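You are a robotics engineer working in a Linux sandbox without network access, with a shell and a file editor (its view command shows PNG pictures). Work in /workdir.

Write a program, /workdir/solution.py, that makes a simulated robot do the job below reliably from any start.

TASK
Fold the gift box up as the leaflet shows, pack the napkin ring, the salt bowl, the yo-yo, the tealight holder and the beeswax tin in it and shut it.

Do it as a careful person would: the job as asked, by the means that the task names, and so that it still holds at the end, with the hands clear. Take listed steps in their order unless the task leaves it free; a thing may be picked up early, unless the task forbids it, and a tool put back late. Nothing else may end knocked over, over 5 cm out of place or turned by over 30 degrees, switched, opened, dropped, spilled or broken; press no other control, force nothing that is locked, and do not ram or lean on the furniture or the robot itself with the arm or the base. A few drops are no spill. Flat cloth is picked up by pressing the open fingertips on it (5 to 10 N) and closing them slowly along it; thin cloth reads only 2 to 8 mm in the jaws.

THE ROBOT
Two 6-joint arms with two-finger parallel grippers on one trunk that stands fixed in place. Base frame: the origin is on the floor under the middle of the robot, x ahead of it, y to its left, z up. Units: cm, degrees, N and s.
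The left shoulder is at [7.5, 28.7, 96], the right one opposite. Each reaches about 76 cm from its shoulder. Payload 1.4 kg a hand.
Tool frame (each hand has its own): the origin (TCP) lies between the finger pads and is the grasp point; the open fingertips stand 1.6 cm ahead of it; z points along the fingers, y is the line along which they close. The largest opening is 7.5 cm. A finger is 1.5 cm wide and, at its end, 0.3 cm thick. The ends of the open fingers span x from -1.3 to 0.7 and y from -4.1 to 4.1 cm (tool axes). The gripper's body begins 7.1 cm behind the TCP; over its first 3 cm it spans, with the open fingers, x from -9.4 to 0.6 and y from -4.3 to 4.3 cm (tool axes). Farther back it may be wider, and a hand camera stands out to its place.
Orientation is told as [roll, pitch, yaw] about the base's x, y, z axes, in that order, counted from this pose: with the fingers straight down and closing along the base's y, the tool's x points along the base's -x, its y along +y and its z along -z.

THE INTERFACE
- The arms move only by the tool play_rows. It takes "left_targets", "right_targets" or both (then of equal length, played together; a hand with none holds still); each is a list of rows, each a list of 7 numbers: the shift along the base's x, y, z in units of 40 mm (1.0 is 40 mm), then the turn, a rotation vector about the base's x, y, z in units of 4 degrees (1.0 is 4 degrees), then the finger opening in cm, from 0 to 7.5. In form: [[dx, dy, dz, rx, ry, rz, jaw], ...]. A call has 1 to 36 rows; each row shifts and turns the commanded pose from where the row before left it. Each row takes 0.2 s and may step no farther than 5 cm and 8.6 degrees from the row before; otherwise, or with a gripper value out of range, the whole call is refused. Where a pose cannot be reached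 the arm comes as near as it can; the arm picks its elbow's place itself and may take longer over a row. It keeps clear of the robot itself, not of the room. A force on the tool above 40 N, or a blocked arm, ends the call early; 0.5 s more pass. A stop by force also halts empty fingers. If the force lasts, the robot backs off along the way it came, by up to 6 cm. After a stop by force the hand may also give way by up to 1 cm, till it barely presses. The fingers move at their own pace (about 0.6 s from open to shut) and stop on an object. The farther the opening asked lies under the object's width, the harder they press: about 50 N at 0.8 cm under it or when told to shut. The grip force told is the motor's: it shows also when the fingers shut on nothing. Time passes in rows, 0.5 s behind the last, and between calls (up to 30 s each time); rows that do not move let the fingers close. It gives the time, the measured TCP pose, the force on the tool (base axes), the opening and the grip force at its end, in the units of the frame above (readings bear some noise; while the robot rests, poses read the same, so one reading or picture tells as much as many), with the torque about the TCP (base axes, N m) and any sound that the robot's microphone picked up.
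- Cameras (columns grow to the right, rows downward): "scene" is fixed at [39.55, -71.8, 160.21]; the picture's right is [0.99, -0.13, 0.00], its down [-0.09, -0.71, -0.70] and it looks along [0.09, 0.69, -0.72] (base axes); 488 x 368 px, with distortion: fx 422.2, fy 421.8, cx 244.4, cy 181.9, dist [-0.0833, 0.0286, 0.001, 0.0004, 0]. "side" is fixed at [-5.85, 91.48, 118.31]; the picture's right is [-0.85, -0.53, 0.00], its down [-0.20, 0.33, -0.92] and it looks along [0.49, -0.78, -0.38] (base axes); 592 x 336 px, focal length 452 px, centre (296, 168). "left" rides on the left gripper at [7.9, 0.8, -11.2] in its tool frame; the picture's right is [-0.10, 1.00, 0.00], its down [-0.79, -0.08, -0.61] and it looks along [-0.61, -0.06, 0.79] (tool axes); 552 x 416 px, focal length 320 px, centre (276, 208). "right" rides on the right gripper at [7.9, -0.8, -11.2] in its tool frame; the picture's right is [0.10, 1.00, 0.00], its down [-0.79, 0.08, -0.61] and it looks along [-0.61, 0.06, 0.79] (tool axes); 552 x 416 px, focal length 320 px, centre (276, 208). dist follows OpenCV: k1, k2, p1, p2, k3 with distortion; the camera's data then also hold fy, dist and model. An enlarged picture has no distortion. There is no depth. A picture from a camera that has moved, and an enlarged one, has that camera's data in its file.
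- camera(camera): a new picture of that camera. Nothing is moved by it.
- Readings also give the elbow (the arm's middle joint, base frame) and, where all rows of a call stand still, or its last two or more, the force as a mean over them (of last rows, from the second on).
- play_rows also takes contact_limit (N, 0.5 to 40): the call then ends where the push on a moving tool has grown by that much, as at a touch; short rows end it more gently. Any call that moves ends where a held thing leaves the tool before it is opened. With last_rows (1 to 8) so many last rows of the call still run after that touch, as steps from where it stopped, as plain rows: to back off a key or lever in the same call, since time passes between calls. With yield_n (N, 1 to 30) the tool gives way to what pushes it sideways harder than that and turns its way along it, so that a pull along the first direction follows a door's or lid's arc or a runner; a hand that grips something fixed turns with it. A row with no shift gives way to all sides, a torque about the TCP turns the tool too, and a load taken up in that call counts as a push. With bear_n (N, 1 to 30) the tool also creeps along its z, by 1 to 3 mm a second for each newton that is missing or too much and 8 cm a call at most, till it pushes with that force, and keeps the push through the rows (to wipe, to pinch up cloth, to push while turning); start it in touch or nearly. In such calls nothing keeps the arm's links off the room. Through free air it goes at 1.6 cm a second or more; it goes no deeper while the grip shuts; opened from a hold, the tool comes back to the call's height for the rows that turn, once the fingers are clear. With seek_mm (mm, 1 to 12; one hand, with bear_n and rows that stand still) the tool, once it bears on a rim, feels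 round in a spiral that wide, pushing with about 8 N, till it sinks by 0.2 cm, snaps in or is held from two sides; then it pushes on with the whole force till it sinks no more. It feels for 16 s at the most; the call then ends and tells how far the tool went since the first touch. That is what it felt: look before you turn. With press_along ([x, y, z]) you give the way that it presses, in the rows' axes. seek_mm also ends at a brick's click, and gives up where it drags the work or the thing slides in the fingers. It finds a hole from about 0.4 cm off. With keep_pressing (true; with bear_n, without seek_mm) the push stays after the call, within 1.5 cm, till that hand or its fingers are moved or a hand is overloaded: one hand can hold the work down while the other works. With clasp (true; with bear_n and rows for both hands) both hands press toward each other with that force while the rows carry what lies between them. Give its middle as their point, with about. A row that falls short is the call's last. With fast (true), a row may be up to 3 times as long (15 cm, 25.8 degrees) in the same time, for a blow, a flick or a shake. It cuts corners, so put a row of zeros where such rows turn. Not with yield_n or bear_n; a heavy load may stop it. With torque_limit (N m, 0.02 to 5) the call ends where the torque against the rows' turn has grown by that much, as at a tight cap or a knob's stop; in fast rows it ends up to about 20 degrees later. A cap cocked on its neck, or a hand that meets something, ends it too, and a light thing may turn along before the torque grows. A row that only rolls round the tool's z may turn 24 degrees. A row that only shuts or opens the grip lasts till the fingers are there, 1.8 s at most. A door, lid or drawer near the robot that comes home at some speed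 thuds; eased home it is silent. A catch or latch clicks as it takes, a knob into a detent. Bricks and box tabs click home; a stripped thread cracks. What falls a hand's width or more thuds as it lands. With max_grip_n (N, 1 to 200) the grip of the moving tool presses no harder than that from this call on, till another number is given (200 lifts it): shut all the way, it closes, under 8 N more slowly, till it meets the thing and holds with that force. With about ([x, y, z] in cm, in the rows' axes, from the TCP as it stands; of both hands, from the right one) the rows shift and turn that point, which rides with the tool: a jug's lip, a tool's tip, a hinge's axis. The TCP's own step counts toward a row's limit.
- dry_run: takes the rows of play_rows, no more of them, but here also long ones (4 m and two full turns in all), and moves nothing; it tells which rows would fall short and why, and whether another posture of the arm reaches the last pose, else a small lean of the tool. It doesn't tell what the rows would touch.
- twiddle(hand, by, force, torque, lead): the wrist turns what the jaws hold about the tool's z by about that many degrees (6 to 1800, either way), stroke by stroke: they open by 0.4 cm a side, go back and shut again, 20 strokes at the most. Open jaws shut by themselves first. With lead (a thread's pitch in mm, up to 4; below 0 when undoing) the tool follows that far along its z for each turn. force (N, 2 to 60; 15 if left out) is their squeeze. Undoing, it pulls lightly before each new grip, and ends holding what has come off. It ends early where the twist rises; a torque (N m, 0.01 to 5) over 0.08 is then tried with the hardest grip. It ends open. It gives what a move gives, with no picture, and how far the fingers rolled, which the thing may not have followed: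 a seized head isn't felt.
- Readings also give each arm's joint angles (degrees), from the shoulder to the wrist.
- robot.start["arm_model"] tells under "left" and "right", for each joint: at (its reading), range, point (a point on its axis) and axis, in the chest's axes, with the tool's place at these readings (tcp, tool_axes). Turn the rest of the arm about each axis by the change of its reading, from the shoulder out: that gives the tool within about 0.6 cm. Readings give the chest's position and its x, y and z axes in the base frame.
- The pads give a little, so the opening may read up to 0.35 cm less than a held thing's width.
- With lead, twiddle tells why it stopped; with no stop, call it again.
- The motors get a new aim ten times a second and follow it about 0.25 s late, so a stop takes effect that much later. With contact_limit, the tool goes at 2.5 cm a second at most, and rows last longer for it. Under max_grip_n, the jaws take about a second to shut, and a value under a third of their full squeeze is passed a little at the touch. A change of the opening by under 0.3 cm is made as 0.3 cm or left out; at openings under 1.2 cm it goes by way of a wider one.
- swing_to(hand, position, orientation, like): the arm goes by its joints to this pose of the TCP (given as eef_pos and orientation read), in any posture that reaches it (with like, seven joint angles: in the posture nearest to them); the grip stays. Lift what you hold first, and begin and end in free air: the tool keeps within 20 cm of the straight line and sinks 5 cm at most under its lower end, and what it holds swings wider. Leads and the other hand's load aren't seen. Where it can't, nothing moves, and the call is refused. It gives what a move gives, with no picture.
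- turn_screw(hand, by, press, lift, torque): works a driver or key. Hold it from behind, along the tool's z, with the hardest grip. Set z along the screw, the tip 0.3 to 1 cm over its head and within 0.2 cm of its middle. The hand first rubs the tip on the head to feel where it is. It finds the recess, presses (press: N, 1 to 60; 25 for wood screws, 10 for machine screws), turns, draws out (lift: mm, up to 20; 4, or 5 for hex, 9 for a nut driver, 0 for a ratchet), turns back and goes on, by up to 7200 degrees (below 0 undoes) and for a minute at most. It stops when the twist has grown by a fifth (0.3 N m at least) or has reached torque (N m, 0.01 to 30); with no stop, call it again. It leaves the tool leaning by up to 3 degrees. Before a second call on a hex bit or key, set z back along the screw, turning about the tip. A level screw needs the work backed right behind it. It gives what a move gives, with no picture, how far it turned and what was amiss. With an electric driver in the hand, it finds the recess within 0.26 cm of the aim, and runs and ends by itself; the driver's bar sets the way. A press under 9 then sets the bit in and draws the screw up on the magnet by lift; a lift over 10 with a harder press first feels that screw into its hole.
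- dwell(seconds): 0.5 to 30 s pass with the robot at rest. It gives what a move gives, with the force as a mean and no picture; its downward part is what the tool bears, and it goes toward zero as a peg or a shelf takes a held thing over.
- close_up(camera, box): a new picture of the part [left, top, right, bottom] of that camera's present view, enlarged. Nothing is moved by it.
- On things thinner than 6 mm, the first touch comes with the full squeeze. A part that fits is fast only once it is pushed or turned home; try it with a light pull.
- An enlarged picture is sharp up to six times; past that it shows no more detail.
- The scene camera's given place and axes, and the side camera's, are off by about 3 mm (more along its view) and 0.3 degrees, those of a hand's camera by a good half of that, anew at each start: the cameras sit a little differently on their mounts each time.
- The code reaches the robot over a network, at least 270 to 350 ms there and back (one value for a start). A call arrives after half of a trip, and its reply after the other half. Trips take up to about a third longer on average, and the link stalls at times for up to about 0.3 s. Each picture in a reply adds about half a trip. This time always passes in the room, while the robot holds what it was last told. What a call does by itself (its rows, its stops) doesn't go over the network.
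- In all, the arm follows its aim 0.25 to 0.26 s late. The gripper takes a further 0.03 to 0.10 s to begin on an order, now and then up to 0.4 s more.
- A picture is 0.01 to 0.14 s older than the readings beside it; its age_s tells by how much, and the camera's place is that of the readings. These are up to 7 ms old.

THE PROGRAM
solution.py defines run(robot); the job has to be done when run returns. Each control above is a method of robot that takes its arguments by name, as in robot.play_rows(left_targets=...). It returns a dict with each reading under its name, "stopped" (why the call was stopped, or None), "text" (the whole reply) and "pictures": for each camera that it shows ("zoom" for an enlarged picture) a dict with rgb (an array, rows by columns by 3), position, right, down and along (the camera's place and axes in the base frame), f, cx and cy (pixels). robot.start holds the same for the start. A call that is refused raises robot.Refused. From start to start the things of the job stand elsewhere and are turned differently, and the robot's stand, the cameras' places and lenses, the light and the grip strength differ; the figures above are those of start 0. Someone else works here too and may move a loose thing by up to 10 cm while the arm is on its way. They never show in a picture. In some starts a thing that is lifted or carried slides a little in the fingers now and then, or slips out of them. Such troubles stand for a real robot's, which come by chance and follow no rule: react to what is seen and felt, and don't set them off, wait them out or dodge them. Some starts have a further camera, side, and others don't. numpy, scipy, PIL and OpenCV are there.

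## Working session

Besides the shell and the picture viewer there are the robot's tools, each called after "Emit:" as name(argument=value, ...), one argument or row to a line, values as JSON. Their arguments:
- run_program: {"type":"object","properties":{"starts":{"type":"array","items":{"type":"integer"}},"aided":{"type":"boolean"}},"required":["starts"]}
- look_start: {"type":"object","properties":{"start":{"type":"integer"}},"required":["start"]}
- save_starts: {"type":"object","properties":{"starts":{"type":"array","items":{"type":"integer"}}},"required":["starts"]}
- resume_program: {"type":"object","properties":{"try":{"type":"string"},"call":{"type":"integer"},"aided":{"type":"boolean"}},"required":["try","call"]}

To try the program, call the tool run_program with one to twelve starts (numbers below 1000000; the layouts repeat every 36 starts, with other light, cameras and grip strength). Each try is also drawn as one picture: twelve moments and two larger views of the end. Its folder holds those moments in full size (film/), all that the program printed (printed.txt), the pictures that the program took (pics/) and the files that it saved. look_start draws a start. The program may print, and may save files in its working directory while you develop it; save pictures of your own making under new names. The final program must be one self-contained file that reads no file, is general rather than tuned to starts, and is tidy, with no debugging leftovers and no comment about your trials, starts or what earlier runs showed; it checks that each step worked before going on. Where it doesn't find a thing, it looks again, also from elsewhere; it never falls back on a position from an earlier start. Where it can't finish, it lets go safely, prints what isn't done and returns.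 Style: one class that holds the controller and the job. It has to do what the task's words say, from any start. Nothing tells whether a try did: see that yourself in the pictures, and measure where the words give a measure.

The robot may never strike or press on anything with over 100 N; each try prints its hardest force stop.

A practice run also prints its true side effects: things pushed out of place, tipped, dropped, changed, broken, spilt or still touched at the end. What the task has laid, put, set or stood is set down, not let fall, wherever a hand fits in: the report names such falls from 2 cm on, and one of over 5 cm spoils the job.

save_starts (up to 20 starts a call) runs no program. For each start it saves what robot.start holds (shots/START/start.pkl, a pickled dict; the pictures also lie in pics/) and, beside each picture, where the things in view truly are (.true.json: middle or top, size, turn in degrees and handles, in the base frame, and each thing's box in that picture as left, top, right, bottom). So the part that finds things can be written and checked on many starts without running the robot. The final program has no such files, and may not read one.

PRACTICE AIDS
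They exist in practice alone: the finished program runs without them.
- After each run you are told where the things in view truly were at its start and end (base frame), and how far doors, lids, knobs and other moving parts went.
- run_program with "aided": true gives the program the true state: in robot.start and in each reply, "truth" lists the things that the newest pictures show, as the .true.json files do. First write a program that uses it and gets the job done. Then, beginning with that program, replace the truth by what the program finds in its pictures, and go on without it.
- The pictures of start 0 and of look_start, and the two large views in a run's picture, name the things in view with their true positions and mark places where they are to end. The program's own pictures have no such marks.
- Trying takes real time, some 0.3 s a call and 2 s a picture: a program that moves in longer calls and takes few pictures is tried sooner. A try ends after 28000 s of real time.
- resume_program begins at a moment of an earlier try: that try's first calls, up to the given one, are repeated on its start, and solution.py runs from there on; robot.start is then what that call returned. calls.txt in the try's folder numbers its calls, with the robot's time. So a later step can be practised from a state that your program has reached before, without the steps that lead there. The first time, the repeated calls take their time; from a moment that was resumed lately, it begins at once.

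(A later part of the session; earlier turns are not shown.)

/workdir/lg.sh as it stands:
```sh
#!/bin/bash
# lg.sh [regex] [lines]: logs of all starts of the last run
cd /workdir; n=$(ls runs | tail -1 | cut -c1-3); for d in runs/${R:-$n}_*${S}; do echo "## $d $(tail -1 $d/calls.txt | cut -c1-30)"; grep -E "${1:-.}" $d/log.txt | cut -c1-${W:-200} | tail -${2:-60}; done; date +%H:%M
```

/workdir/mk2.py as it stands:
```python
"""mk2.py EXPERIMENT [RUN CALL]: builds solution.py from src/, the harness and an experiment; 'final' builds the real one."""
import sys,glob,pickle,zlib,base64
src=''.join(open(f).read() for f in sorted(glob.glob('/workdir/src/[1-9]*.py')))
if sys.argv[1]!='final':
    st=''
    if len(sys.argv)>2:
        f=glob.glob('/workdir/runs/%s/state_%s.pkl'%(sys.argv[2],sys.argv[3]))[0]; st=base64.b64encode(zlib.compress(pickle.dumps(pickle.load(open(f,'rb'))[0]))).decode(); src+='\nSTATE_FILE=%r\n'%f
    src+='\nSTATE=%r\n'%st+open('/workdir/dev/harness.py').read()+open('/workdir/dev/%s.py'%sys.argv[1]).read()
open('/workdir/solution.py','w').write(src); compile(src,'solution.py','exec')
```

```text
truly, at the start (base frame, cm): gift box middle [49.7, 26.7, 74.1], turned 26.0 degrees; napkin ring middle [43.1, -9.9, 75.2], turned -11.0 degrees; gift box inside top [49.7, 26.8, 74.3], turned 26.0 degrees; salt bowl middle [40.6, -28.8, 75.2], turned -160.0 degrees; yo-yo middle [34.5, -13.5, 75.2], turned -157.0 degrees; tealight holder middle [49.1, -18.9, 75.2], turned 77.0 degrees; beeswax tin middle [67.3, -8.6, 75.0], turned -110.0 degrees; gift box left front ear middle [44.6, 10.6, 74.1], turned to -0.0 degrees (shut 90.0, open 0.0); gift box left side middle [39.3, 21.6, 74.1], turned to 0.0 degrees (shut 90.0, open 0.0); gift box left back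 ear middle [34.1, 32.5, 74.1], turned to 0.0 degrees (shut 90.0, open 0.0); gift box front wall middle [55.0, 15.8, 74.1], turned to -0.0 degrees (shut 90.0, open 0.0); gift box wall top middle [56.2, 13.2, 74.1], turned to -0.0 degrees (shut 90.0, open 0.0); gift box inner wall middle [57.4, 10.8, 74.1], turned to 0.0 degrees (shut 90.0, open 0.0); gift box back wall middle [44.5, 37.6, 74.1], turned to -0.0 degrees (shut 90.0, open 0.0); gift box left lid wing middle [29.7, 43.7, 74.1], turned to 0.0 degrees (shut 90.0, open 0.0)
truly, at the end (base frame, cm): gift box middle [40.7, 0.8, 74.1], turned 14.0 degrees; napkin ring middle [40.3, 1.0, 75.5], turned -3.0 degrees; gift box inside top [40.6, 0.9, 74.3], turned 14.0 degrees; salt bowl middle [37.5, -4.3, 75.5], turned -127.0 degrees; yo-yo middle [44.0, 6.3, 75.5], turned -143.0 degrees; tealight holder middle [34.9, 4.0, 75.5], turned 105.0 degrees; beeswax tin middle [45.9, -1.9, 75.3], turned -111.0 degrees; gift box wall top middle [42.9, -8.3, 79.1], turned to 86.6 degrees (shut 90.0, open 0.0); gift box left lid wing middle [32.4, -1.0, 77.3], turned to 98.9 degrees (shut 90.0, open 0.0); gift box left front ear middle [36.9, -9.8, 76.6], turned to 89.6 degrees (shut 90.0, open 0.0); gift box left side middle [31.8, -1.5, 76.6], turned to 90.4 degrees (shut 90.0, open 0.0); gift box lid middle [40.5, 1.4, 79.1], turned to 91.9 degrees (shut 90.0, open 0.0); gift box lid flap middle [42.7, -7.5, 77.2], turned to 87.6 degrees (shut 90.0, open 0.0); gift box inner wall middle [42.9, -7.9, 76.7], turned to 92.6 degrees (shut 90.0, open 0.0); gift box front wall middle [43.0, -8.6, 76.6], turned to 89.4 degrees (shut 90.0, open 0.0); gift box left back ear middle [32.2, 8.2, 76.6], turned to 89.4 degrees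 (shut 90.0, open 0.0)
truly, parts that move: gift box left front ear turns from 90 (shut) to 0 (open) degrees: -0 at the start, -11.3 to 149.7 on the way, 89.6 at the end; gift box left side turns from 90 (shut) to 0 (open) degrees: 0 at the start, 0 to 140 on the way, 90.4 at the end; gift box left back ear turns from 90 (shut) to 0 (open) degrees: 0 at the start, -11.3 to 154.6 on the way, 89.4 at the end; gift box front wall turns from 90 (shut) to 0 (open) degrees: -0 at the start, -0 to 90.7 on the way, 89.4 at the end; gift box wall top turns from 90 (shut) to 0 (open) degrees: -0 at the start, -0 to 98.5 on the way, 86.6 at the end; gift box inner wall turns from 90 (shut) to 0 (open) degrees: 0 at the start, 0 to 111.6 on the way, 92.6 at the end; gift box back wall turns from 90 (shut) to 0 (open) degrees: -0 at the start, -0.1 to 91.3 on the way, 87.4 at the end; gift box left lid wing turns from 90 (shut) to 0 (open) degrees: 0 at the start, 0 to 167 on the way, 98.9 at the end

start 6025: the program ran to its end; ended at 2006 s after 622 calls; force stops 0; side effects: none; picture: runs/135_start6025/film.png
truly, at the start (base frame, cm): gift box middle [37.7, 21.9, 74.1], turned 33.0 degrees; napkin ring middle [25.7, -2.8, 75.2], turned 114.0 degrees; gift box inside top [37.6, 22.0, 74.3], turned 33.0 degrees; salt bowl middle [31.7, -21.4, 75.2], turned 40.0 degrees; yo-yo middle [46.6, -19.6, 75.2], turned -69.0 degrees; tealight holder middle [37.3, -10.0, 75.2], turned -134.0 degrees; beeswax tin middle [46.0, -28.1, 75.0], turned 173.0 degrees; gift box left side middle [27.9, 15.6, 74.1], turned to 0.0 degrees (shut 90.0, open 0.0); gift box left front ear middle [34.5, 5.3, 74.1], turned to -0.0 degrees (shut 90.0, open 0.0); gift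 box left back ear middle [21.4, 25.7, 74.1], turned to 0.0 degrees (shut 90.0, open 0.0); gift box front wall middle [44.2, 11.7, 74.1], turned to -0.0 degrees (shut 90.0, open 0.0); gift box wall top middle [45.7, 9.3, 74.1], turned to -0.0 degrees (shut 90.0, open 0.0); gift box inner wall middle [47.2, 7.0, 74.1], turned to 0.0 degrees (shut 90.0, open 0.0); gift box back wall middle [31.1, 32.1, 74.1], turned to -0.0 degrees (shut 90.0, open 0.0); gift box right side middle [47.4, 28.2, 74.1], turned to 0.0 degrees (shut 90.0, open 0.0); gift box right front ear middle [54.0, 17.9, 74.1], turned to -0.0 degrees (shut 90.0, open 0.0)
truly, at the end (base frame, cm): gift box middle [39.8, 0.7, 74.1], turned 14.0 degrees; napkin ring middle [39.9, 0.9, 75.5], turned 91.0 degrees; gift box inside top [39.7, 0.9, 74.3], turned 14.0 degrees; salt bowl middle [36.5, -4.2, 75.5], turned 61.0 degrees; yo-yo middle [43.1, 6.3, 75.5], turned -40.0 degrees; tealight holder middle [34.2, 4.0, 75.5], turned -166.0 degrees; beeswax tin middle [45.1, -2.2, 75.3], turned -158.0 degrees; gift box left front ear middle [35.9, -9.8, 76.6], turned to 89.6 degrees (shut 90.0, open 0.0); gift box wall top middle [42.0, -8.4, 79.1], turned to 86.5 degrees (shut 90.0, open 0.0); gift box lid flap middle [41.8, -7.5, 77.1], turned to 87.3 degrees (shut 90.0, open 0.0); gift box front wall middle [42.0, -8.7, 76.6], turned to 89.4 degrees (shut 90.0, open 0.0); gift box inner wall middle [41.9, -8.0, 76.7], turned to 92.7 degrees (shut 90.0, open 0.0); gift box left lid wing middle [31.5, -0.9, 77.2], turned to 97.1 degrees (shut 90.0, open 0.0); gift box left side middle [30.9, -1.4, 76.6], turned to 90.5 degrees (shut 90.0, open 0.0); gift box lid middle [39.6, 1.4, 79.1], turned to 92.3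 degrees (shut 90.0, open 0.0); gift box right front ear middle [48.0, -6.9, 76.6], turned to 89.6 degrees (shut 90.0, open 0.0)
truly, parts that move: gift box left side turns from 90 (shut) to 0 (open) degrees: 0 at the start, 0 to 140.3 on the way, 90.5 at the end; gift box left front ear turns from 90 (shut) to 0 (open) degrees: -0 at the start, -11.9 to 149.4 on the way, 89.6 at the end; gift box left back ear turns from 90 (shut) to 0 (open) degrees: 0 at the start, -11.9 to 154.5 on the way, 89.9 at the end; gift box front wall turns from 90 (shut) to 0 (open) degrees: -0 at the start, -0 to 90.7 on the way, 89.4 at the end; gift box wall top turns from 90 (shut) to 0 (open) degrees: -0 at the start, -0 to 98.3 on the way, 86.5 at the end; gift box inner wall turns from 90 (shut) to 0 (open) degrees: 0 at the start, 0 to 109.7 on the way, 92.7 at the end; gift box back wall turns from 90 (shut) to 0 (open) degrees: -0 at the start, -0.1 to 90.2 on the way, 87.5 at the end; gift box right side turns from 90 (shut) to 0 (open) degrees: 0 at the start, 0 to 137.3 on the way, 89.6 at the end

start 6028: the program ran to its end; ended at 2296 s after 726 calls; force stops 0; side effects: none; picture: runs/135_start6028/film.png
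truly, at the start (base frame, cm): gift box middle [39.5, 20.4, 74.1], turned -23.0 degrees; napkin ring middle [26.0, -7.0, 75.2], turned 107.0 degrees; gift box inside top [39.6, 20.6, 74.3], turned -23.0 degrees; salt bowl middle [46.2, -30.4, 75.2], turned 90.0 degrees; yo-yo middle [55.8, -1.9, 75.2], turned -6.0 degrees; tealight holder middle [28.8, -18.6, 75.2], turned -51.0 degrees; beeswax tin middle [34.9, -8.6, 75.0], turned -110.0 degrees; gift box front wall middle [34.8, 9.2, 74.1], turned to -0.0 degrees (shut 90.0, open 0.0); gift box wall top middle [33.8, 6.6, 74.1], turned to -0.0 degrees (shut 90.0, open 0.0); gift box inner wall middle [32.7, 4.1, 74.1], turned to 0.0 degrees (shut 90.0, open 0.0); gift box left front ear middle [24.1, 13.6, 74.1], turned to -0.0 degrees (shut 90.0, open 0.0); gift box right front ear middle [45.5, 4.7, 74.1], turned to -0.0 degrees (shut 90.0, open 0.0); gift box left side middle [28.8, 24.9, 74.1], turned to 0.0 degrees (shut 90.0, open 0.0); gift box right side middle [50.2, 16.0, 74.1], turned to 0.0 degrees (shut 90.0, open 0.0); gift box back wall middle [44.1, 31.6, 74.1], turned to -0.0 degrees (shut 90.0, open 0.0); gift box left back ear middle [33.4, 36.0, 74.1], turned to 0.0 degrees (shut 90.0, open 0.0)
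truly, at the end (base frame, cm): gift box middle [40.9, -0.3, 74.1], turned 13.0 degrees; napkin ring middle [41.0, -0.2, 75.5], turned 106.0 degrees; gift box inside top [40.8, -0.2, 74.3], turned 13.0 degrees; salt bowl middle [37.1, -5.2, 75.5], turned 132.0 degrees; yo-yo middle [44.1, 5.1, 75.5], turned 8.0 degrees; tealight holder middle [35.2, 2.8, 75.5], turned 13.0 degrees; beeswax tin middle [46.2, -3.4, 75.3], turned -142.0 degrees; gift box left front ear middle [36.9, -10.8, 76.6], turned to 89.6 degrees (shut 90.0, open 0.0); gift box wall top middle [43.0, -9.4, 79.1], turned to 86.2 degrees (shut 90.0, open 0.0); gift box lid flap middle [42.8, -8.6, 77.1], turned to 87.4 degrees (shut 90.0, open 0.0); gift box inner wall middle [42.9, -9.1, 76.7], turned to 92.9 degrees (shut 90.0, open 0.0); gift box front wall middle [43.0, -9.8, 76.6], turned to 89.4 degrees (shut 90.0, open 0.0); gift box left lid wing middle [32.6, -1.9, 77.2], turned to 98.0 degrees (shut 90.0, open 0.0); gift box left side middle [32.0, -2.4, 76.6], turned to 90.2 degrees (shut 90.0, open 0.0); gift box lid middle [40.7, 0.4, 79.1], turned to 92.2 degrees (shut 90.0, open 0.0); gift box right front ear middle [49.0, -8.0, 76.6], turned to 89.6 degrees (shut 90.0, open 0.0)
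truly, parts that move: gift box front wall turns from 90 (shut) to 0 (open) degrees: -0 at the start, -0 to 90.7 on the way, 89.4 at the end; gift box wall top turns from 90 (shut) to 0 (open) degrees: -0 at the start, -0.1 to 97.2 on the way, 86.2 at the end; gift box inner wall turns from 90 (shut) to 0 (open) degrees: 0 at the start, 0 to 109.8 on the way, 92.9 at the end; gift box left front ear turns from 90 (shut) to 0 (open) degrees: -0 at the start, -12.8 to 150.6 on the way, 89.6 at the end; gift box right front ear turns from 90 (shut) to 0 (open) degrees: -0 at the start, -3.7 to 151 on the way, 89.6 at the end; gift box left side turns from 90 (shut) to 0 (open) degrees: 0 at the start, 0 to 140.7 on the way, 90.2 at the end; gift box right side turns from 90 (shut) to 0 (open) degrees: 0 at the start, 0 to 136.2 on the way, 89.6 at the end; gift box back wall turns from 90 (shut) to 0 (open) degrees: -0 at the start, -0.1 to 89.5 on the way, 87.4 at the end

start 6031: the program ran to its end; ended at 2093 s after 663 calls; force stops 1, the hardest at 40 N; side effects: none; picture: runs/135_start6031/film.png
truly, at the start (base frame, cm): gift box middle [48.4, 23.6, 74.1], turned 17.0 degrees; napkin ring middle [46.9, -31.4, 75.2], turned -113.0 degrees; gift box inside top [48.3, 23.8, 74.3], turned 17.0 degrees; salt bowl middle [40.4, -15.1, 75.2], turned 125.0 degrees; yo-yo middle [65.1, -9.0, 75.2], turned -150.0 degrees; tealight holder middle [38.6, -4.7, 75.2], turned -144.0 degrees; beeswax tin middle [60.9, -17.6, 75.0], turned -103.0 degrees; gift box left side middle [37.3, 20.2, 74.1], turned to 0.0 degrees (shut 90.0, open 0.0); gift box left front ear middle [41.0, 8.5, 74.1], turned to -0.0 degrees (shut 90.0, open 0.0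); gift box left back ear middle [33.7, 31.7, 74.1], turned to 0.0 degrees (shut 90.0, open 0.0); gift box front wall middle [52.0, 12.1, 74.1], turned to -0.0 degrees (shut 90.0, open 0.0); gift box wall top middle [52.8, 9.4, 74.1], turned to -0.0 degrees (shut 90.0, open 0.0); gift box back wall middle [44.8, 35.2, 74.1], turned to -0.0 degrees (shut 90.0, open 0.0); gift box inner wall middle [53.7, 6.8, 74.1], turned to 0.0 degrees (shut 90.0, open 0.0); gift box right side middle [59.5, 27.1, 74.1], turned to 0.0 degrees (shut 90.0, open 0.0); gift box right front ear middle [63.1, 15.4, 74.1], turned to -0.0 degrees (shut 90.0, open 0.0)
truly, at the end (base frame, cm): gift box middle [40.5, -0.2, 74.1], turned 14.0 degrees; napkin ring middle [40.5, 0.1, 75.5], turned -70.0 degrees; gift box inside top [40.5, 0.0, 74.3], turned 14.0 degrees; salt bowl middle [37.3, -5.0, 75.5], turned 139.0 degrees; yo-yo middle [43.9, 5.4, 75.5], turned -135.0 degrees; tealight holder middle [35.1, 3.3, 75.5], turned -166.0 degrees; beeswax tin middle [45.9, -3.4, 75.3], turned -103.0 degrees; gift box wall top middle [42.8, -9.3, 79.1], turned to 86.2 degrees (shut 90.0, open 0.0); gift box lid middle [40.4, 0.5, 79.1], turned to 92.2 degrees (shut 90.0, open 0.0); gift box left front ear middle [36.8, -10.8, 76.6], turned to 89.6 degrees (shut 90.0, open 0.0); gift box left lid wing middle [32.2, -1.9, 77.2], turned to 96.7 degrees (shut 90.0, open 0.0); gift box lid flap middle [42.6, -8.5, 77.1], turned to 87.4 degrees (shut 90.0, open 0.0); gift box left side middle [31.7, -2.4, 76.6], turned to 90.3 degrees (shut 90.0, open 0.0); gift box inner wall middle [42.7, -8.9, 76.7], turned to 93.0 degrees (shut 90.0, open 0.0); gift box front wall middle [42.9, -9.6, 76.6], turned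 to 89.4 degrees (shut 90.0, open 0.0); gift box right front ear middle [48.9, -7.7, 76.6], turned to 89.6 degrees (shut 90.0, open 0.0)
truly, parts that move: gift box left side turns from 90 (shut) to 0 (open) degrees: 0 at the start, 0 to 141.4 on the way, 90.3 at the end; gift box left front ear turns from 90 (shut) to 0 (open) degrees: -0 at the start, -14.2 to 145.9 on the way, 89.6 at the end; gift box left back ear turns from 90 (shut) to 0 (open) degrees: 0 at the start, -14.2 to 152.3 on the way, 89.5 at the end; gift box front wall turns from 90 (shut) to 0 (open) degrees: -0 at the start, -0 to 90.6 on the way, 89.4 at the end; gift box wall top turns from 90 (shut) to 0 (open) degrees: -0 at the start, -0 to 98.2 on the way, 86.2 at the end; gift box back wall turns from 90 (shut) to 0 (open) degrees: -0 at the start, -0.2 to 91.3 on the way, 87.5 at the end; gift box inner wall turns from 90 (shut) to 0 (open) degrees: 0 at the start, 0 to 112.1 on the way, 93 at the end; gift box right side turns from 90 (shut) to 0 (open) degrees: 0 at the start, 0 to 137.4 on the way, 89.5 at the end

start 6034: the program ran to its end; ended at 2224 s after 696 calls; force stops 1, the hardest at 40 N; side effects: none; picture: runs/135_start6034/film.png
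truly, at the start (base frame, cm): gift box middle [48.9, 23.8, 74.1], turned 12.0 degrees; napkin ring middle [35.6, -8.0, 75.2], turned 68.0 degrees; gift box inside top [48.9, 24.0, 74.3], turned 12.0 degrees; salt bowl middle [56.0, -14.2, 75.2], turned 138.0 degrees; yo-yo middle [46.5, -29.1, 75.2], turned -96.0 degrees; tealight holder middle [45.7, -14.8, 75.2], turned -165.0 degrees; beeswax tin middle [34.0, -23.0, 75.0], turned -26.0 degrees; gift box left front ear middle [40.2, 9.3, 74.1], turned to -0.0 degrees (shut 90.0, open 0.0); gift box left side middle [37.6, 21.3, 74.1], turned to 0.0 degrees (shut 90.0, open 0.0); gift box front wall middle [51.5, 11.9, 74.1], turned to -0.0 degrees (shut 90.0, open 0.0); gift box left back ear middle [35.0, 33.1, 74.1], turned to 0.0 degrees (shut 90.0, open 0.0); gift box wall top middle [52.1, 9.2, 74.1], turned to -0.0 degrees (shut 90.0, open 0.0); gift box inner wall middle [52.7, 6.5, 74.1], turned to 0.0 degrees (shut 90.0, open 0.0); gift box back wall middle [46.3, 35.6, 74.1], turned to -0.0 degrees (shut 90.0, open 0.0); gift box right front ear middle [62.9, 14.3, 74.1], turned to -0.0 degrees (shut 90.0, open 0.0); gift box right side middle [60.3, 26.3, 74.1], turned to 0.0 degrees (shut 90.0, open 0.0)
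truly, at the end (base frame, cm): gift box middle [40.7, 0.0, 74.1], turned 14.0 degrees; napkin ring middle [40.7, 0.1, 75.5], turned 53.0 degrees; gift box inside top [40.7, 0.2, 74.3], turned 14.0 degrees; salt bowl middle [37.5, -5.1, 75.5], turned 151.0 degrees; yo-yo middle [44.2, 5.5, 75.5], turned -55.0 degrees; tealight holder middle [35.2, 3.1, 75.5], turned -166.0 degrees; beeswax tin middle [46.0, -2.9, 75.3], turned 1.0 degrees; gift box left lid wing middle [32.4, -1.7, 77.2], turned to 97.1 degrees (shut 90.0, open 0.0); gift box wall top middle [43.0, -9.0, 79.1], turned to 86.7 degrees (shut 90.0, open 0.0); gift box lid middle [40.5, 0.7, 79.1], turned to 92.0 degrees (shut 90.0, open 0.0); gift box left side middle [31.8, -2.2, 76.6], turned to 90.8 degrees (shut 90.0, open 0.0); gift box left front ear middle [36.9, -10.5, 76.6], turned to 89.6 degrees (shut 90.0, open 0.0); gift box lid flap middle [42.8, -8.2, 77.2], turned to 87.5 degrees (shut 90.0, open 0.0); gift box inner wall middle [42.9, -8.7, 76.7], turned to 92.5 degrees (shut 90.0, open 0.0); gift box front wall middle [43.0, -9.4, 76.6], turned to 89.4 degrees (shut 90.0, open 0.0); gift box left back ear middle [32.3, 7.6, 76.6], turned to 89.5 degrees (shut 90.0, open 0.0)
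truly, parts that move: gift box left front ear turns from 90 (shut) to 0 (open) degrees: -0 at the start, -15.5 to 146.4 on the way, 89.6 at the end; gift box left side turns from 90 (shut) to 0 (open) degrees: 0 at the start, 0 to 141.8 on the way, 90.8 at the end; gift box front wall turns from 90 (shut) to 0 (open) degrees: -0 at the start, -0 to 90.6 on the way, 89.4 at the end; gift box left back ear turns from 90 (shut) to 0 (open) degrees: 0 at the start, -15.3 to 152.8 on the way, 89.5 at the end; gift box wall top turns from 90 (shut) to 0 (open) degrees: -0 at the start, -0 to 98.4 on the way, 86.7 at the end; gift box inner wall turns from 90 (shut) to 0 (open) degrees: 0 at the start, 0 to 110.8 on the way, 92.5 at the end; gift box back wall turns from 90 (shut) to 0 (open) degrees: -0 at the start, -0.5 to 90.9 on the way, 87.4 at the end; gift box right front ear turns from 90 (shut) to 0 (open) degrees: -0 at the start, -8.4 to 154.2 on the way, 89.6 at the end

start 6037: the program ran to its end; ended at 1972 s after 618 calls; force stops 2, the hardest at 40 N; side effects: none; picture: runs/135_start6037/film.png
truly, at the start (base frame, cm): gift box middle [41.5, 15.5, 74.1], turned 11.0 degrees; napkin ring middle [23.4, 3.2, 75.2], turned -122.0 degrees; gift box inside top [41.5, 15.7, 74.3], turned 11.0 degrees; salt bowl middle [36.6, -14.4, 75.2], turned 134.0 degrees; yo-yo middle [48.8, -14.7, 75.2], turned 121.0 degrees; tealight holder middle [27.0, -12.0, 75.2], turned 69.0 degrees; beeswax tin middle [48.8, -26.3, 75.0], turned 164.0 degrees; gift box left side middle [30.1, 13.2, 74.1], turned to 0.0 degrees (shut 90.0, open 0.0); gift box left front ear middle [32.6, 1.2, 74.1], turned to -0.0 degrees (shut 90.0, open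 0.0); gift box front wall middle [43.9, 3.6, 74.1], turned to -0.0 degrees (shut 90.0, open 0.0); gift box wall top middle [44.5, 0.9, 74.1], turned to -0.0 degrees (shut 90.0, open 0.0); gift box inner wall middle [45.0, -1.8, 74.1], turned to 0.0 degrees (shut 90.0, open 0.0); gift box left back ear middle [27.8, 25.0, 74.1], turned to 0.0 degrees (shut 90.0, open 0.0); gift box back wall middle [39.1, 27.4, 74.1], turned to -0.0 degrees (shut 90.0, open 0.0); gift box right side middle [52.9, 17.8, 74.1], turned to 0.0 degrees (shut 90.0, open 0.0); gift box right front ear middle [55.3, 5.8, 74.1], turned to -0.0 degrees (shut 90.0, open 0.0)
truly, at the end (base frame, cm): gift box middle [40.4, -0.4, 74.1], turned 15.0 degrees; napkin ring middle [40.4, -0.3, 75.5], turned -167.0 degrees; gift box inside top [40.4, -0.2, 74.3], turned 15.0 degrees; salt bowl middle [37.2, -5.7, 75.5], turned 150.0 degrees; yo-yo middle [43.6, 5.1, 75.5], turned 150.0 degrees; tealight holder middle [34.5, 2.7, 75.5], turned 106.0 degrees; beeswax tin middle [45.9, -3.1, 75.3], turned -165.0 degrees; gift box wall top middle [42.8, -9.5, 79.1], turned to 86.7 degrees (shut 90.0, open 0.0); gift box left front ear middle [36.8, -11.0, 76.5], turned to 89.6 degrees (shut 90.0, open 0.0); gift box left lid wing middle [32.2, -2.2, 77.2], turned to 98.4 degrees (shut 90.0, open 0.0); gift box lid middle [40.2, 0.3, 79.1], turned to 92.0 degrees (shut 90.0, open 0.0); gift box lid flap middle [42.6, -8.7, 77.2], turned to 87.5 degrees (shut 90.0, open 0.0); gift box left side middle [31.6, -2.8, 76.6], turned to 91.0 degrees (shut 90.0, open 0.0); gift box inner wall middle [42.7, -9.1, 76.7], turned to 92.5 degrees (shut 90.0, open 0.0); gift box front wall middle [42.9, -9.8, 76.6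], turned to 89.4 degrees (shut 90.0, open 0.0); gift box right front ear middle [48.8, -7.8, 76.6], turned to 89.6 degrees (shut 90.0, open 0.0)
truly, parts that move: gift box left side turns from 90 (shut) to 0 (open) degrees: 0 at the start, 0 to 140.7 on the way, 91 at the end; gift box left front ear turns from 90 (shut) to 0 (open) degrees: -0 at the start, -12.9 to 149.1 on the way, 89.6 at the end; gift box front wall turns from 90 (shut) to 0 (open) degrees: -0 at the start, -0 to 90.7 on the way, 89.4 at the end; gift box wall top turns from 90 (shut) to 0 (open) degrees: -0 at the start, -0 to 98.3 on the way, 86.7 at the end; gift box inner wall turns from 90 (shut) to 0 (open) degrees: 0 at the start, 0 to 109.8 on the way, 92.5 at the end; gift box left back ear turns from 90 (shut) to 0 (open) degrees: 0 at the start, -12.9 to 152.5 on the way, 89.5 at the end; gift box back wall turns from 90 (shut) to 0 (open) degrees: -0 at the start, -0.2 to 91.4 on the way, 87.4 at the end; gift box right side turns from 90 (shut) to 0 (open) degrees: 0 at the start, 0 to 137.2 on the way, 89.6 at the end

start 6040: the program ran to its end; ended at 2036 s after 630 calls; force stops 0; side effects: none; picture: runs/135_start6040/film.png
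truly, at the start (base frame, cm): gift box middle [51.5, 11.9, 74.1], turned -27.0 degrees; napkin ring middle [44.3, -38.2, 75.2], turned 22.0 degrees; gift box inside top [51.6, 12.1, 74.3], turned -27.0 degrees; salt bowl middle [42.4, -14.3, 75.2], turned 103.0 degrees; yo-yo middle [51.4, -26.3, 75.2], turned -98.0 degrees; tealight holder middle [50.4, -16.5, 75.2], turned -171.0 degrees; beeswax tin middle [37.1, -22.4, 75.0], turned 80.0 degrees; gift box left front ear middle [35.6, 6.2, 74.1], turned to -0.0 degrees (shut 90.0, open 0.0); gift box left side middle [41.2, 17.2, 74.1], turned to 0.0 degrees (shut 90.0, open 0.0); gift box inner wall middle [43.5, -3.8, 74.1], turned to 0.0 degrees (shut 90.0, open 0.0); gift box wall top middle [44.8, -1.4, 74.1], turned to -0.0 degrees (shut 90.0, open 0.0); gift box front wall middle [46.0, 1.1, 74.1], turned to -0.0 degrees (shut 90.0, open 0.0); gift box left back ear middle [46.7, 27.9, 74.1], turned to 0.0 degrees (shut 90.0, open 0.0); gift box right front ear middle [56.3, -4.3, 74.1], turned to -0.0 degrees (shut 90.0, open 0.0); wax pot middle [32.0, -91.0, 76.0], turned -90.0 degrees; gift box back wall middle [57.0, 22.7, 74.1], turned to -0.0 degrees (shut 90.0, open 0.0)
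truly, at the end (base frame, cm): gift box middle [41.5, -0.4, 74.1], turned 13.0 degrees; napkin ring middle [41.5, -0.1, 75.5], turned 76.0 degrees; gift box inside top [41.5, -0.2, 74.3], turned 13.0 degrees; salt bowl middle [38.3, -5.6, 75.5], turned 117.0 degrees; yo-yo middle [45.3, 5.3, 75.5], turned -68.0 degrees; tealight holder middle [35.9, 3.0, 75.5], turned -166.0 degrees; beeswax tin middle [47.2, -3.4, 75.3], turned 95.0 degrees; gift box left front ear middle [37.6, -10.9, 76.6], turned to 89.6 degrees (shut 90.0, open 0.0); gift box wall top middle [43.7, -9.5, 79.1], turned to 85.1 degrees (shut 90.0, open 0.0); gift box left lid wing middle [33.2, -1.9, 77.3], turned to 96.9 degrees (shut 90.0, open 0.0); gift box left side middle [32.6, -2.5, 76.6], turned to 90.2 degrees (shut 90.0, open 0.0); gift box lid flap middle [43.5, -8.7, 77.3], turned to 87.7 degrees (shut 90.0, open 0.0); gift box inner wall middle [43.6, -9.1, 76.7], turned to 94.0 degrees (shut 90.0, open 0.0); gift box front wall middle [43.8, -9.8, 76.6], turned to 89.4 degrees (shut 90.0, open 0.0); gift box lid middle [41.4, 0.3, 79.2], turned to 91.8 degrees (shut 90.0, open 0.0); gift box right front ear middle [49.7, -8.0, 76.6], turned to 89.6 degrees (shut 90.0, open 0.0)
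truly, parts that move: gift box left front ear turns from 90 (shut) to 0 (open) degrees: -0 at the start, -10.4 to 147.6 on the way, 89.6 at the end; gift box left side turns from 90 (shut) to 0 (open) degrees: 0 at the start, 0 to 139.6 on the way, 90.2 at the end; gift box inner wall turns from 90 (shut) to 0 (open) degrees: 0 at the start, 0 to 110.9 on the way, 94 at the end; gift box wall top turns from 90 (shut) to 0 (open) degrees: -0 at the start, -0.1 to 98.2 on the way, 85.1 at the end; gift box front wall turns from 90 (shut) to 0 (open) degrees: -0 at the start, -0 to 90.6 on the way, 89.4 at the end; gift box left back ear turns from 90 (shut) to 0 (open) degrees: 0 at the start, -10.4 to 152.1 on the way, 87.3 at the end; gift box right front ear turns from 90 (shut) to 0 (open) degrees: -0 at the start, -7.7 to 154.3 on the way, 89.6 at the end; gift box back wall turns from 90 (shut) to 0 (open) degrees: -0 at the start, -0.4 to 91.2 on the way, 87.4 at the end

start 6043: the program ran to its end; ended at 2220 s after 711 calls; force stops 2, the hardest at 40 N; side effects: none; picture: runs/135_start6043/film.png
truly, at the start (base frame, cm): gift box middle [46.3, 19.5, 74.1], turned -14.0 degrees; napkin ring middle [36.4, -7.6, 75.2], turned 38.0 degrees; gift box inside top [46.4, 19.6, 74.3], turned -14.0 degrees; salt bowl middle [44.8, -8.5, 75.2], turned 117.0 degrees; yo-yo middle [30.1, 4.2, 75.2], turned 156.0 degrees; tealight holder middle [42.8, -22.4, 75.2], turned -15.0 degrees; beeswax tin middle [54.1, -13.0, 75.0], turned 45.0 degrees; gift box left front ear middle [32.1, 10.4, 74.1], turned to -0.0 degrees (shut 90.0, open 0.0); gift box left side middle [35.0, 22.3, 74.1], turned to 0.0 degrees (shut 90.0, open 0.0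); gift box front wall middle [43.4, 7.7, 74.1], turned to -0.0 degrees (shut 90.0, open 0.0); gift box wall top middle [42.7, 5.0, 74.1], turned to -0.0 degrees (shut 90.0, open 0.0); wax pot middle [32.0, -76.0, 76.0], turned -90.0 degrees; gift box inner wall middle [42.0, 2.3, 74.1], turned to 0.0 degrees (shut 90.0, open 0.0); cork block middle [39.5, -76.0, 75.8], turned -90.0 degrees; wax brush middle [46.0, -76.0, 77.7], turned -90.0 degrees; gift box left back ear middle [38.0, 34.0, 74.1], turned to 0.0 degrees (shut 90.0, open 0.0)
truly, at the end (base frame, cm): gift box middle [40.6, -0.5, 74.1], turned 13.0 degrees; napkin ring middle [40.5, -0.3, 75.5], turned 22.0 degrees; gift box inside top [40.5, -0.3, 74.3], turned 13.0 degrees; salt bowl middle [36.9, -5.4, 75.5], turned -168.0 degrees; yo-yo middle [44.0, 4.9, 75.5], turned 140.0 degrees; tealight holder middle [35.1, 2.7, 75.5], turned 13.0 degrees; beeswax tin middle [45.9, -3.5, 75.3], turned 60.0 degrees; gift box left lid wing middle [32.3, -2.0, 77.3], turned to 99.4 degrees (shut 90.0, open 0.0); gift box left side middle [31.7, -2.6, 76.6], turned to 90.1 degrees (shut 90.0, open 0.0); gift box wall top middle [42.7, -9.6, 79.1], turned to 85.7 degrees (shut 90.0, open 0.0); gift box lid middle [40.4, 0.2, 79.2], turned to 91.9 degrees (shut 90.0, open 0.0); gift box left front ear middle [36.7, -11.0, 76.6], turned to 89.6 degrees (shut 90.0, open 0.0); gift box lid flap middle [42.5, -8.8, 77.3], turned to 87.7 degrees (shut 90.0, open 0.0); gift box inner wall middle [42.6, -9.2, 76.7], turned to 93.4 degrees (shut 90.0, open 0.0); gift box front wall middle [42.8, -9.9, 76.6], turned to 89.4 degrees (shut 90.0, open 0.0); gift box left back ear middle [32.2, 7.2, 76.6], turned to 89.4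 degrees (shut 90.0, open 0.0)
truly, parts that move: gift box left front ear turns from 90 (shut) to 0 (open) degrees: -0 at the start, -11.6 to 149.4 on the way, 89.6 at the end; gift box left side turns from 90 (shut) to 0 (open) degrees: 0 at the start, 0 to 140.1 on the way, 90.1 at the end; gift box front wall turns from 90 (shut) to 0 (open) degrees: -0 at the start, -0 to 90.7 on the way, 89.4 at the end; gift box wall top turns from 90 (shut) to 0 (open) degrees: -0 at the start, -0.1 to 94.6 on the way, 85.7 at the end; gift box inner wall turns from 90 (shut) to 0 (open) degrees: 0 at the start, 0 to 110.6 on the way, 93.4 at the end; gift box left back ear turns from 90 (shut) to 0 (open) degrees: 0 at the start, -11.6 to 152.9 on the way, 89.4 at the end; gift box back wall turns from 90 (shut) to 0 (open) degrees: -0 at the start, -0.2 to 91.3 on the way, 87.4 at the end; gift box right front ear turns from 90 (shut) to 0 (open) degrees: -0 at the start, -4.6 to 151.9 on the way, 89.6 at the end

start 6046: the program ran to its end; ended at 2051 s after 645 calls; force stops 1, the hardest at 40 N; side effects: none; picture: runs/135_start6046/film.png
truly, at the start (base frame, cm): gift box middle [30.5, 22.1, 74.1], turned 14.0 degrees; napkin ring middle [19.9, 2.6, 75.2], turned 120.0 degrees; gift box inside top [30.5, 22.2, 74.3], turned 14.0 degrees; salt bowl middle [23.5, -9.3, 75.2], turned 3.0 degrees; yo-yo middle [32.8, -10.8, 75.2], turned 165.0 degrees; tealight holder middle [46.5, -9.6, 75.2], turned -17.0 degrees; beeswax tin middle [43.3, -22.1, 75.0], turned -99.0 degrees; gift box left front ear middle [22.2, 7.4, 74.1], turned to -0.0 degrees (shut 90.0, open 0.0); gift box front wall middle [33.4, 10.3, 74.1], turned to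 -0.0 degrees (shut 90.0, open 0.0); gift box wall top middle [34.1, 7.6, 74.1], turned to -0.0 degrees (shut 90.0, open 0.0); gift box inner wall middle [34.8, 4.9, 74.1], turned to 0.0 degrees (shut 90.0, open 0.0); gift box left side middle [19.2, 19.2, 74.1], turned to 0.0 degrees (shut 90.0, open 0.0); gift box right front ear middle [44.7, 13.0, 74.1], turned to -0.0 degrees (shut 90.0, open 0.0); gift box right side middle [41.8, 24.9, 74.1], turned to 0.0 degrees (shut 90.0, open 0.0); gift box left back ear middle [16.3, 31.0, 74.1], turned to 0.0 degrees (shut 90.0, open 0.0); gift box back wall middle [27.6, 33.8, 74.1], turned to -0.0 degrees (shut 90.0, open 0.0)
truly, at the end (base frame, cm): gift box middle [40.6, 0.1, 74.1], turned 14.0 degrees; napkin ring middle [40.9, 0.2, 75.5], turned 42.0 degrees; gift box inside top [40.6, 0.2, 74.3], turned 14.0 degrees; salt bowl middle [37.4, -5.0, 75.5], turned -28.0 degrees; yo-yo middle [44.0, 5.8, 75.5], turned 165.0 degrees; tealight holder middle [34.8, 3.2, 75.5], turned 14.0 degrees; beeswax tin middle [46.0, -2.8, 75.3], turned -85.0 degrees; gift box wall top middle [42.9, -9.0, 79.1], turned to 86.6 degrees (shut 90.0, open 0.0); gift box left front ear middle [36.9, -10.5, 76.6], turned to 89.6 degrees (shut 90.0, open 0.0); gift box left lid wing middle [32.3, -1.6, 77.1], turned to 97.9 degrees (shut 90.0, open 0.0); gift box left side middle [31.8, -2.2, 76.6], turned to 90.4 degrees (shut 90.0, open 0.0); gift box lid middle [40.4, 0.7, 79.1], turned to 92.5 degrees (shut 90.0, open 0.0); gift box lid flap middle [42.7, -8.2, 77.0], turned to 87.2 degrees (shut 90.0, open 0.0); gift box inner wall middle [42.8, -8.6, 76.7], turned to 92.6 degrees (shut 90.0, open 0.0); gift box front wall middle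 [43.0, -9.3, 76.6], turned to 89.4 degrees (shut 90.0, open 0.0); gift box right front ear middle [48.9, -7.5, 76.6], turned to 89.6 degrees (shut 90.0, open 0.0)
truly, parts that move: gift box left front ear turns from 90 (shut) to 0 (open) degrees: -0 at the start, -12 to 150.3 on the way, 89.6 at the end; gift box front wall turns from 90 (shut) to 0 (open) degrees: -0 at the start, -0 to 90.6 on the way, 89.4 at the end; gift box wall top turns from 90 (shut) to 0 (open) degrees: -0 at the start, -0 to 98.3 on the way, 86.6 at the end; gift box inner wall turns from 90 (shut) to 0 (open) degrees: 0 at the start, 0 to 109.4 on the way, 92.6 at the end; gift box left side turns from 90 (shut) to 0 (open) degrees: 0 at the start, 0 to 140.3 on the way, 90.4 at the end; gift box right front ear turns from 90 (shut) to 0 (open) degrees: -0 at the start, -7 to 150.4 on the way, 89.6 at the end; gift box right side turns from 90 (shut) to 0 (open) degrees: 0 at the start, 0 to 137.7 on the way, 89.6 at the end; gift box left back ear turns from 90 (shut) to 0 (open) degrees: 0 at the start, -12 to 151.6 on the way, 89.5 at the end
```

```bash
cd /workdir && W=170 ./lg.sh 'PRINT|rror|GAVE|thud|STOP|DONE|bare.*False|carry.*False|edge\?' 9; grep -h ' carry' runs/135*/log.txt | grep -oE 'up-?[0-9.]+' | sed 's/up//' | sort -n | tr '\n' ' '
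```

```text
## runs/135_start6013 626 1966.7 s camera
DONE LFE=90 LS=90 FW=89 IW=93 WT=86 LBE=90 BW=88 RFE=90 RS=90 RBE=90 LID=93 LW=96 RW=94 FL=87
## runs/135_start6016 747 2360.4 s camera
 edge? napk (False,) [49.8  -2.37] 0 -1402
 edge? napk (True,) [49.8  -2.87] 0 -1088
STOP 296 ['<module>', 'raise_sides', 'stroke'] stopped in row 11 (left hand): the force on the tool passed  l[0 0 0]p[  0   0 -13]
PRINT Trouble in folding the left wing: the left wing springs back ['fold_wing'] []
DONE LFE=90 LS=91 FW=89 WT=85 IW=94 LBE=88 BW=88 RFE=90 RS=90 LW=97 LID=93 FL=87 RBE=89 RW=96
## runs/135_start6019 739 2389.5 s camera
 edge? salt (False,) [ 34.57 -12.87] 0 0
 edge? salt (True,) [ 35.07 -21.87] 10 -1222
STOP 279 ['<module>', 'raise_sides', 'stroke'] stopped in row 11 (left hand): the force on the tool passed  l[ 0 -1  0]p[  0   0 -13]
STOP 590 ['<module>', 'fold_wing', 'pinch_wing'] stopped in row 10 (left hand): the held thing left the tool; l[ 1  1 -1]p[0 0 0]
DONE LS=90 LFE=90 LBE=90 FW=89 BW=88 WT=86 IW=93 LW=98 RS=90 LID=93 RBE=89 RW=96 FL=87 RFE=90
## runs/135_start6022 660 2115.7 s camera
STOP 259 ['<module>', 'raise_sides', 'stroke'] stopped in row 12 (left hand): the force on the tool passed  l[ 1 -1  1]p[  0   0 -16]
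 carry 550 teal False up1.70 F [-0.6, -0.4, 7.0] w 5.38
DONE LFE=90 LS=90 LBE=89 FW=89 WT=87 IW=93 BW=87 LW=99 RS=90 RFE=90 LID=92 RBE=90 RW=92 FL=88
## runs/135_start6025 622 2005.4 s camera
DONE LS=90 LFE=90 LBE=90 FW=89 WT=86 IW=93 BW=88 RS=90 RFE=90 LW=97 LID=92 RBE=90 RW=92 FL=87
## runs/135_start6028 726 2295.3 s camera
DONE FW=89 WT=86 IW=93 LFE=90 RFE=90 LS=90 RS=90 BW=87 LBE=90 LW=98 LID=92 RBE=90 FL=87 RW=93
## runs/135_start6031 663 2092.7 s camera
STOP 204 ['<module>', 'raise_sides', 'stroke'] stopped in row 9 (left hand): the force on the tool passed i l[ 0 -1  0]p[  0   0 -13]
 edge? napk (False,) [ 50.96 -36.  ] 0 399
 edge? napk (True,) [ 50.23 -35.6 ] 94 344
DONE LS=90 LFE=90 LBE=90 FW=89 WT=86 BW=88 IW=93 RS=90 RFE=90 RBE=92 LID=92 RW=97 LW=97 FL=87
## runs/135_start6034 696 2223.8 s camera
 edge? bees (False,) [ 36.3  -15.63] 0 0
 edge? bees (True,) [ 34.3  -15.13] 122 0
STOP 311 ['<module>', 'raise_sides', 'stroke'] stopped in row 7 (left hand): the force on the tool passed i l[1 1 1]p[  0   0 -13]
PRINT Trouble in creasing the right side: the right side sinks back ['crease_side'] []
STOP 548 ['<module>', 'fold_wing', 'pinch_wing'] stopped in row 10 (left hand): the held thing left the tool; l[1 0 0]p[0 0 0]
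DONE LFE=90 LS=91 FW=89 LBE=90 WT=87 IW=92 BW=87 RFE=90 RS=90 LW=97 LID=92 RBE=89 RW=92 FL=88
## runs/135_start6037 618 1971.7 s camera
STOP 249 ['<module>', 'raise_sides', 'stroke'] stopped in row 10 (left hand): the force on the tool passed  l[0 1 0]p[  0   0 -13]
STOP 258 ['<module>', 'raise_sides', 'stroke'] stopped in row 11 (left hand): the force on the tool passed  l[1 0 0]p[  0   0 -13]
STOP 445 ['<module>', 'fold_wing', 'pinch_wing'] stopped in row 6 (left hand): the held thing left the tool;  l[-1  0  1]p[0 0 0]
DONE LS=91 LFE=90 FW=89 WT=87 IW=92 LBE=90 BW=87 RS=90 RFE=90 LW=98 LID=92 RBE=90 RW=92 FL=88
## runs/135_start6040 630 2035.5 s camera
 carry 524 teal False up1.64 F [-1.0, -1.0, 7.4] w 5.38
DONE LFE=90 LS=90 IW=94 WT=85 FW=89 LBE=87 RFE=90 BW=87 RS=90 LW=97 LID=92 RBE=90 FL=88 RW=92
## runs/135_start6043 711 2219.4 s camera
STOP 231 ['<module>', 'raise_sides', 'stroke'] stopped in row 10 (left hand): the force on the tool passed  l[1 0 0]p[  0   0 -16]
STOP 259 ['<module>', 'raise_sides', 'stroke'] stopped in row 7 (left hand): the force on the tool passed i l[1 0 1]p[  0   0 -16]
 edge? salt (False,) [ 65.5  -24.07] 0 569
 edge? salt (True,) [ 65.06 -23.2 ] 22 538
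DONE LFE=90 LS=90 FW=89 WT=86 IW=93 LBE=89 BW=87 RFE=90 LW=99 LID=92 RS=90 RBE=91 RW=92 FL=88
## runs/135_start6046 645 2050.9 s camera
STOP 295 ['<module>', 'raise_sides', 'stroke'] stopped in row 11 (left hand): the force on the tool passed  l[-1  1  0]p[  0   0 -13]
DONE LFE=90 FW=89 WT=87 IW=93 LS=90 RFE=90 RS=90 LBE=90 BW=88 RBE=90 LID=92 LW=98 RW=97 FL=87
22:55
-0.32 -0.30 -0.30 -0.29 -0.28 -0.23 -0.23 -0.22 -0.22 -0.21 -0.20 -0.20 -0.20 -0.20 -0.19 -0.18 -0.17 -0.17 -0.16 -0.16 -0.16 -0.16 -0.16 -0.15 -0.15 -0.15 -0.15 -0.15 -0.14 -0.14 -0.14 -0.13 -0.13 -0.13 -0.13 -0.13 -0.13 -0.12 -0.12 -0.12 -0.12 -0.11 -0.11 -0.11 -0.10 -0.10 -0.10 -0.09 -0.09 -0.09 -0.09 -0.09 -0.09 -0.09 -0.09 -0.08 -0.08 -0.08 -0.08 -0.08 -0.07 -0.07 -0.07 -0.07 -0.07 -0.06 -0.06 -0.06 -0.05 -0.05 -0.04 -0.04 -0.04 -0.02 -0.02 -0.02 -0.02 -0.01 -0.01 -0.01 -0.01 -0.00 -0.00 0.00 0.00 0.01 0.01 0.02 0.02 0.02 0.02 0.03 0.03 0.05 0.05 0.05 0.05 0.06 0.08 0.09 0.10 0.10 0.11 0.11 0.17 0.19 0.20 0.66 1.64 1.70 
```

```bash
cd /workdir && ls && ls src && wc -l src/* && python3 mk2.py final && wc -l solution.py && diff solution.py final_d.py | head -200
```

```text
dev
final_b.py
final_c.py
final_d.py
lg.sh
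mk.sh
mk2.py
mock.py
mock2.py
mockall.sh
mont.py
pics
rect.py
runs
shots
showtruth.py
solution.py
src
src_b
src_c
src_d
start0
1_geometry.py
2_pictures.py
3_control.py
4_seeing.py
5_gifts.py
6_tray.py
7_lid.py
8_job.py
9_run.py
   374 src/1_geometry.py
   287 src/2_pictures.py
   311 src/3_control.py
   300 src/4_seeing.py
   213 src/5_gifts.py
   341 src/6_tray.py
   229 src/7_lid.py
    43 src/8_job.py
     4 src/9_run.py
  2102 total
2102 solution.py
623,625c623
<     hull = gift['hull']
<     if on_edge:
<         hull = apply(pose(rx(90), (0, 1.15, gift['width'] / 2)), np.r_[hull, hull * (0.8, 0.8, 0)])
---
>     hull = apply(pose(rx(90), (0, 1.2, gift['width'] / 2)), gift['hull']) if on_edge else gift['hull']
1322d1319
<             self.topple(view['camera'], name)
1330,1331c1327
<         """Pushes a gift over, coloured face up, if it has come to rest on its edge; tells whether it had."""
<         self.move(hand, Key(width=0, squeeze=0))
---
>         """Pushes a gift over if it has come to rest on its edge; tells whether it had."""
1333,1338c1329,1333
<         ignored, xy = self.known_pixels(view, set(self.gifts) - {name}), self.gifts[name][:2, 3]
<         view['table'] = np.median(view['rgb'][norm(ground(view) - xy) < 8], 0)
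<         view['tan'] = 1.3 * view['table']
<         (_, flat), (place, standing) = (fit_gift(view, ignored, name, xy, on_edge) for on_edge in (False, True))
<         self.dropped.discard(name)
<         if standing <= 1.08 * max(flat, 0) or norm(place[:2, 3] - xy) > 4:
---
>         ignored = self.known_pixels(view, set(self.gifts) - {name})
>         (_, flat), (place, standing) = (fit_gift(view, ignored, name, self.gifts[name][:2, 3], on_edge)
>                                         for on_edge in (False, True))
>         if standing <= 1.08 * max(flat, 0):
>             self.dropped.discard(name)
1341,1343c1336
<         face = apply(place @ pose(rx(90), (0, -1, 2.5)), turned((1.2, 0)))
<         view = self.view_of(hand, face, place[:3, :3] @ (0, 1, -1), 30)
<         g = 1 if sample(view['card'], pixels(view, apply(inv(view['pose']), face[None]))).mean() > 0.5 else -1
---
>         self.move(hand, Key(width=0, squeeze=0))
1346c1339
<                    for azimuth, dip in itertools.product(range(0, 360, 30), (90, 70, 50))),
---
>                    for g, azimuth, dip in itertools.product((1, -1), range(0, 360, 45), (90, 70, 50))),
1350c1343
<         self.gifts[name] = place @ pose(p=(0, 4 * g, 0))
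---
>         self.gifts[name] = place @ pose(p=(0, -way[0]['at'][1], 0))
1391,1394c1384,1390
<         for here, there in ((place, spot), (spot, place)):
<             if self.carry(hand, name, here, there, pose(R, (0, 0, height))):
<                 break
<         held, self.carrier = self.holds(hand, name), None
---
>         if self.holds(hand, name):
>             path = inv(place) @ self.carry_path(hand, place, spot) @ pose(R, (0, 0, height))
>             self.move(hand, Key(by=(0, 0, 2), speed=1), *[Key(R=M[:3, :3], at=M[:3, 3]) for M in path])
>         if self.holds(hand, name):
>             self.frame = spot
>             self.move(hand, Key(at=(0, 0, height + 1.2), speed=1), Key(at=(0, 0, height), speed=0.3))
>         arrived, self.carrier = self.holds(hand, name), None
1397,1399c1393
<         if not held:
<             self.dropped.add(name)
<         elif there is spot:
---
>         if arrived:
1402,1413c1396,1397
<             self.find_gifts()
<         return held and there is spot
< 
<     def carry(self, hand, name, here, there, grip):
<         """Carries a gift over and lowers it for as long as it is held; tells whether nothing stood in the way."""
<         if self.holds(hand, name):
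<             path = inv(here) @ self.carry_path(hand, here, there) @ grip
<             self.move(hand, Key(by=(0, 0, 2), speed=1), *[Key(R=M[:3, :3], at=M[:3, 3]) for M in path])
<         if self.holds(hand, name):
<             self.frame = there
<             self.move(hand, Key(at=grip[:3, 3] + (0, 0, 1.2), speed=1), Key(at=grip[:3, 3], speed=0.3))
<         return self.place_of(hand)[2, 3] < self.aim[hand]['pose'][2, 3] + 1.6
---
>             self.dropped.add(name)
>         return arrived
1446,1453d1429
<     def is_bare(self, hand, spot):
<         """Tells from a close look whether a spot of the table is still free."""
<         self.park(OTHER[hand])
<         self.move(hand, Key(width=0, squeeze=0))
<         view = self.view_of(hand, apply(spot, turned((6, 0))), distance=30)
<         things, shown = from_above(view, not_table(view) * ~self.known_pixels(view, self.gifts), 1.4)
<         return np.sum((things * shown)[norm(GRID - spot[:2, 3]) < 3.6]) * CELL**2 < 1.5
< 
1476,1477c1452,1453
<         moved, doubted = set(), set()
<         for _ in range(16):
---
>         moved = set()
>         for _ in range(14):
1481,1484c1457
<             if choice[:2] not in doubted and not self.is_bare(choice[0], choice[-1]):
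<                 doubted.add(choice[:2])
<                 self.find_gifts()
<             elif self.transfer(*choice):
---
>             if self.transfer(*choice):
```

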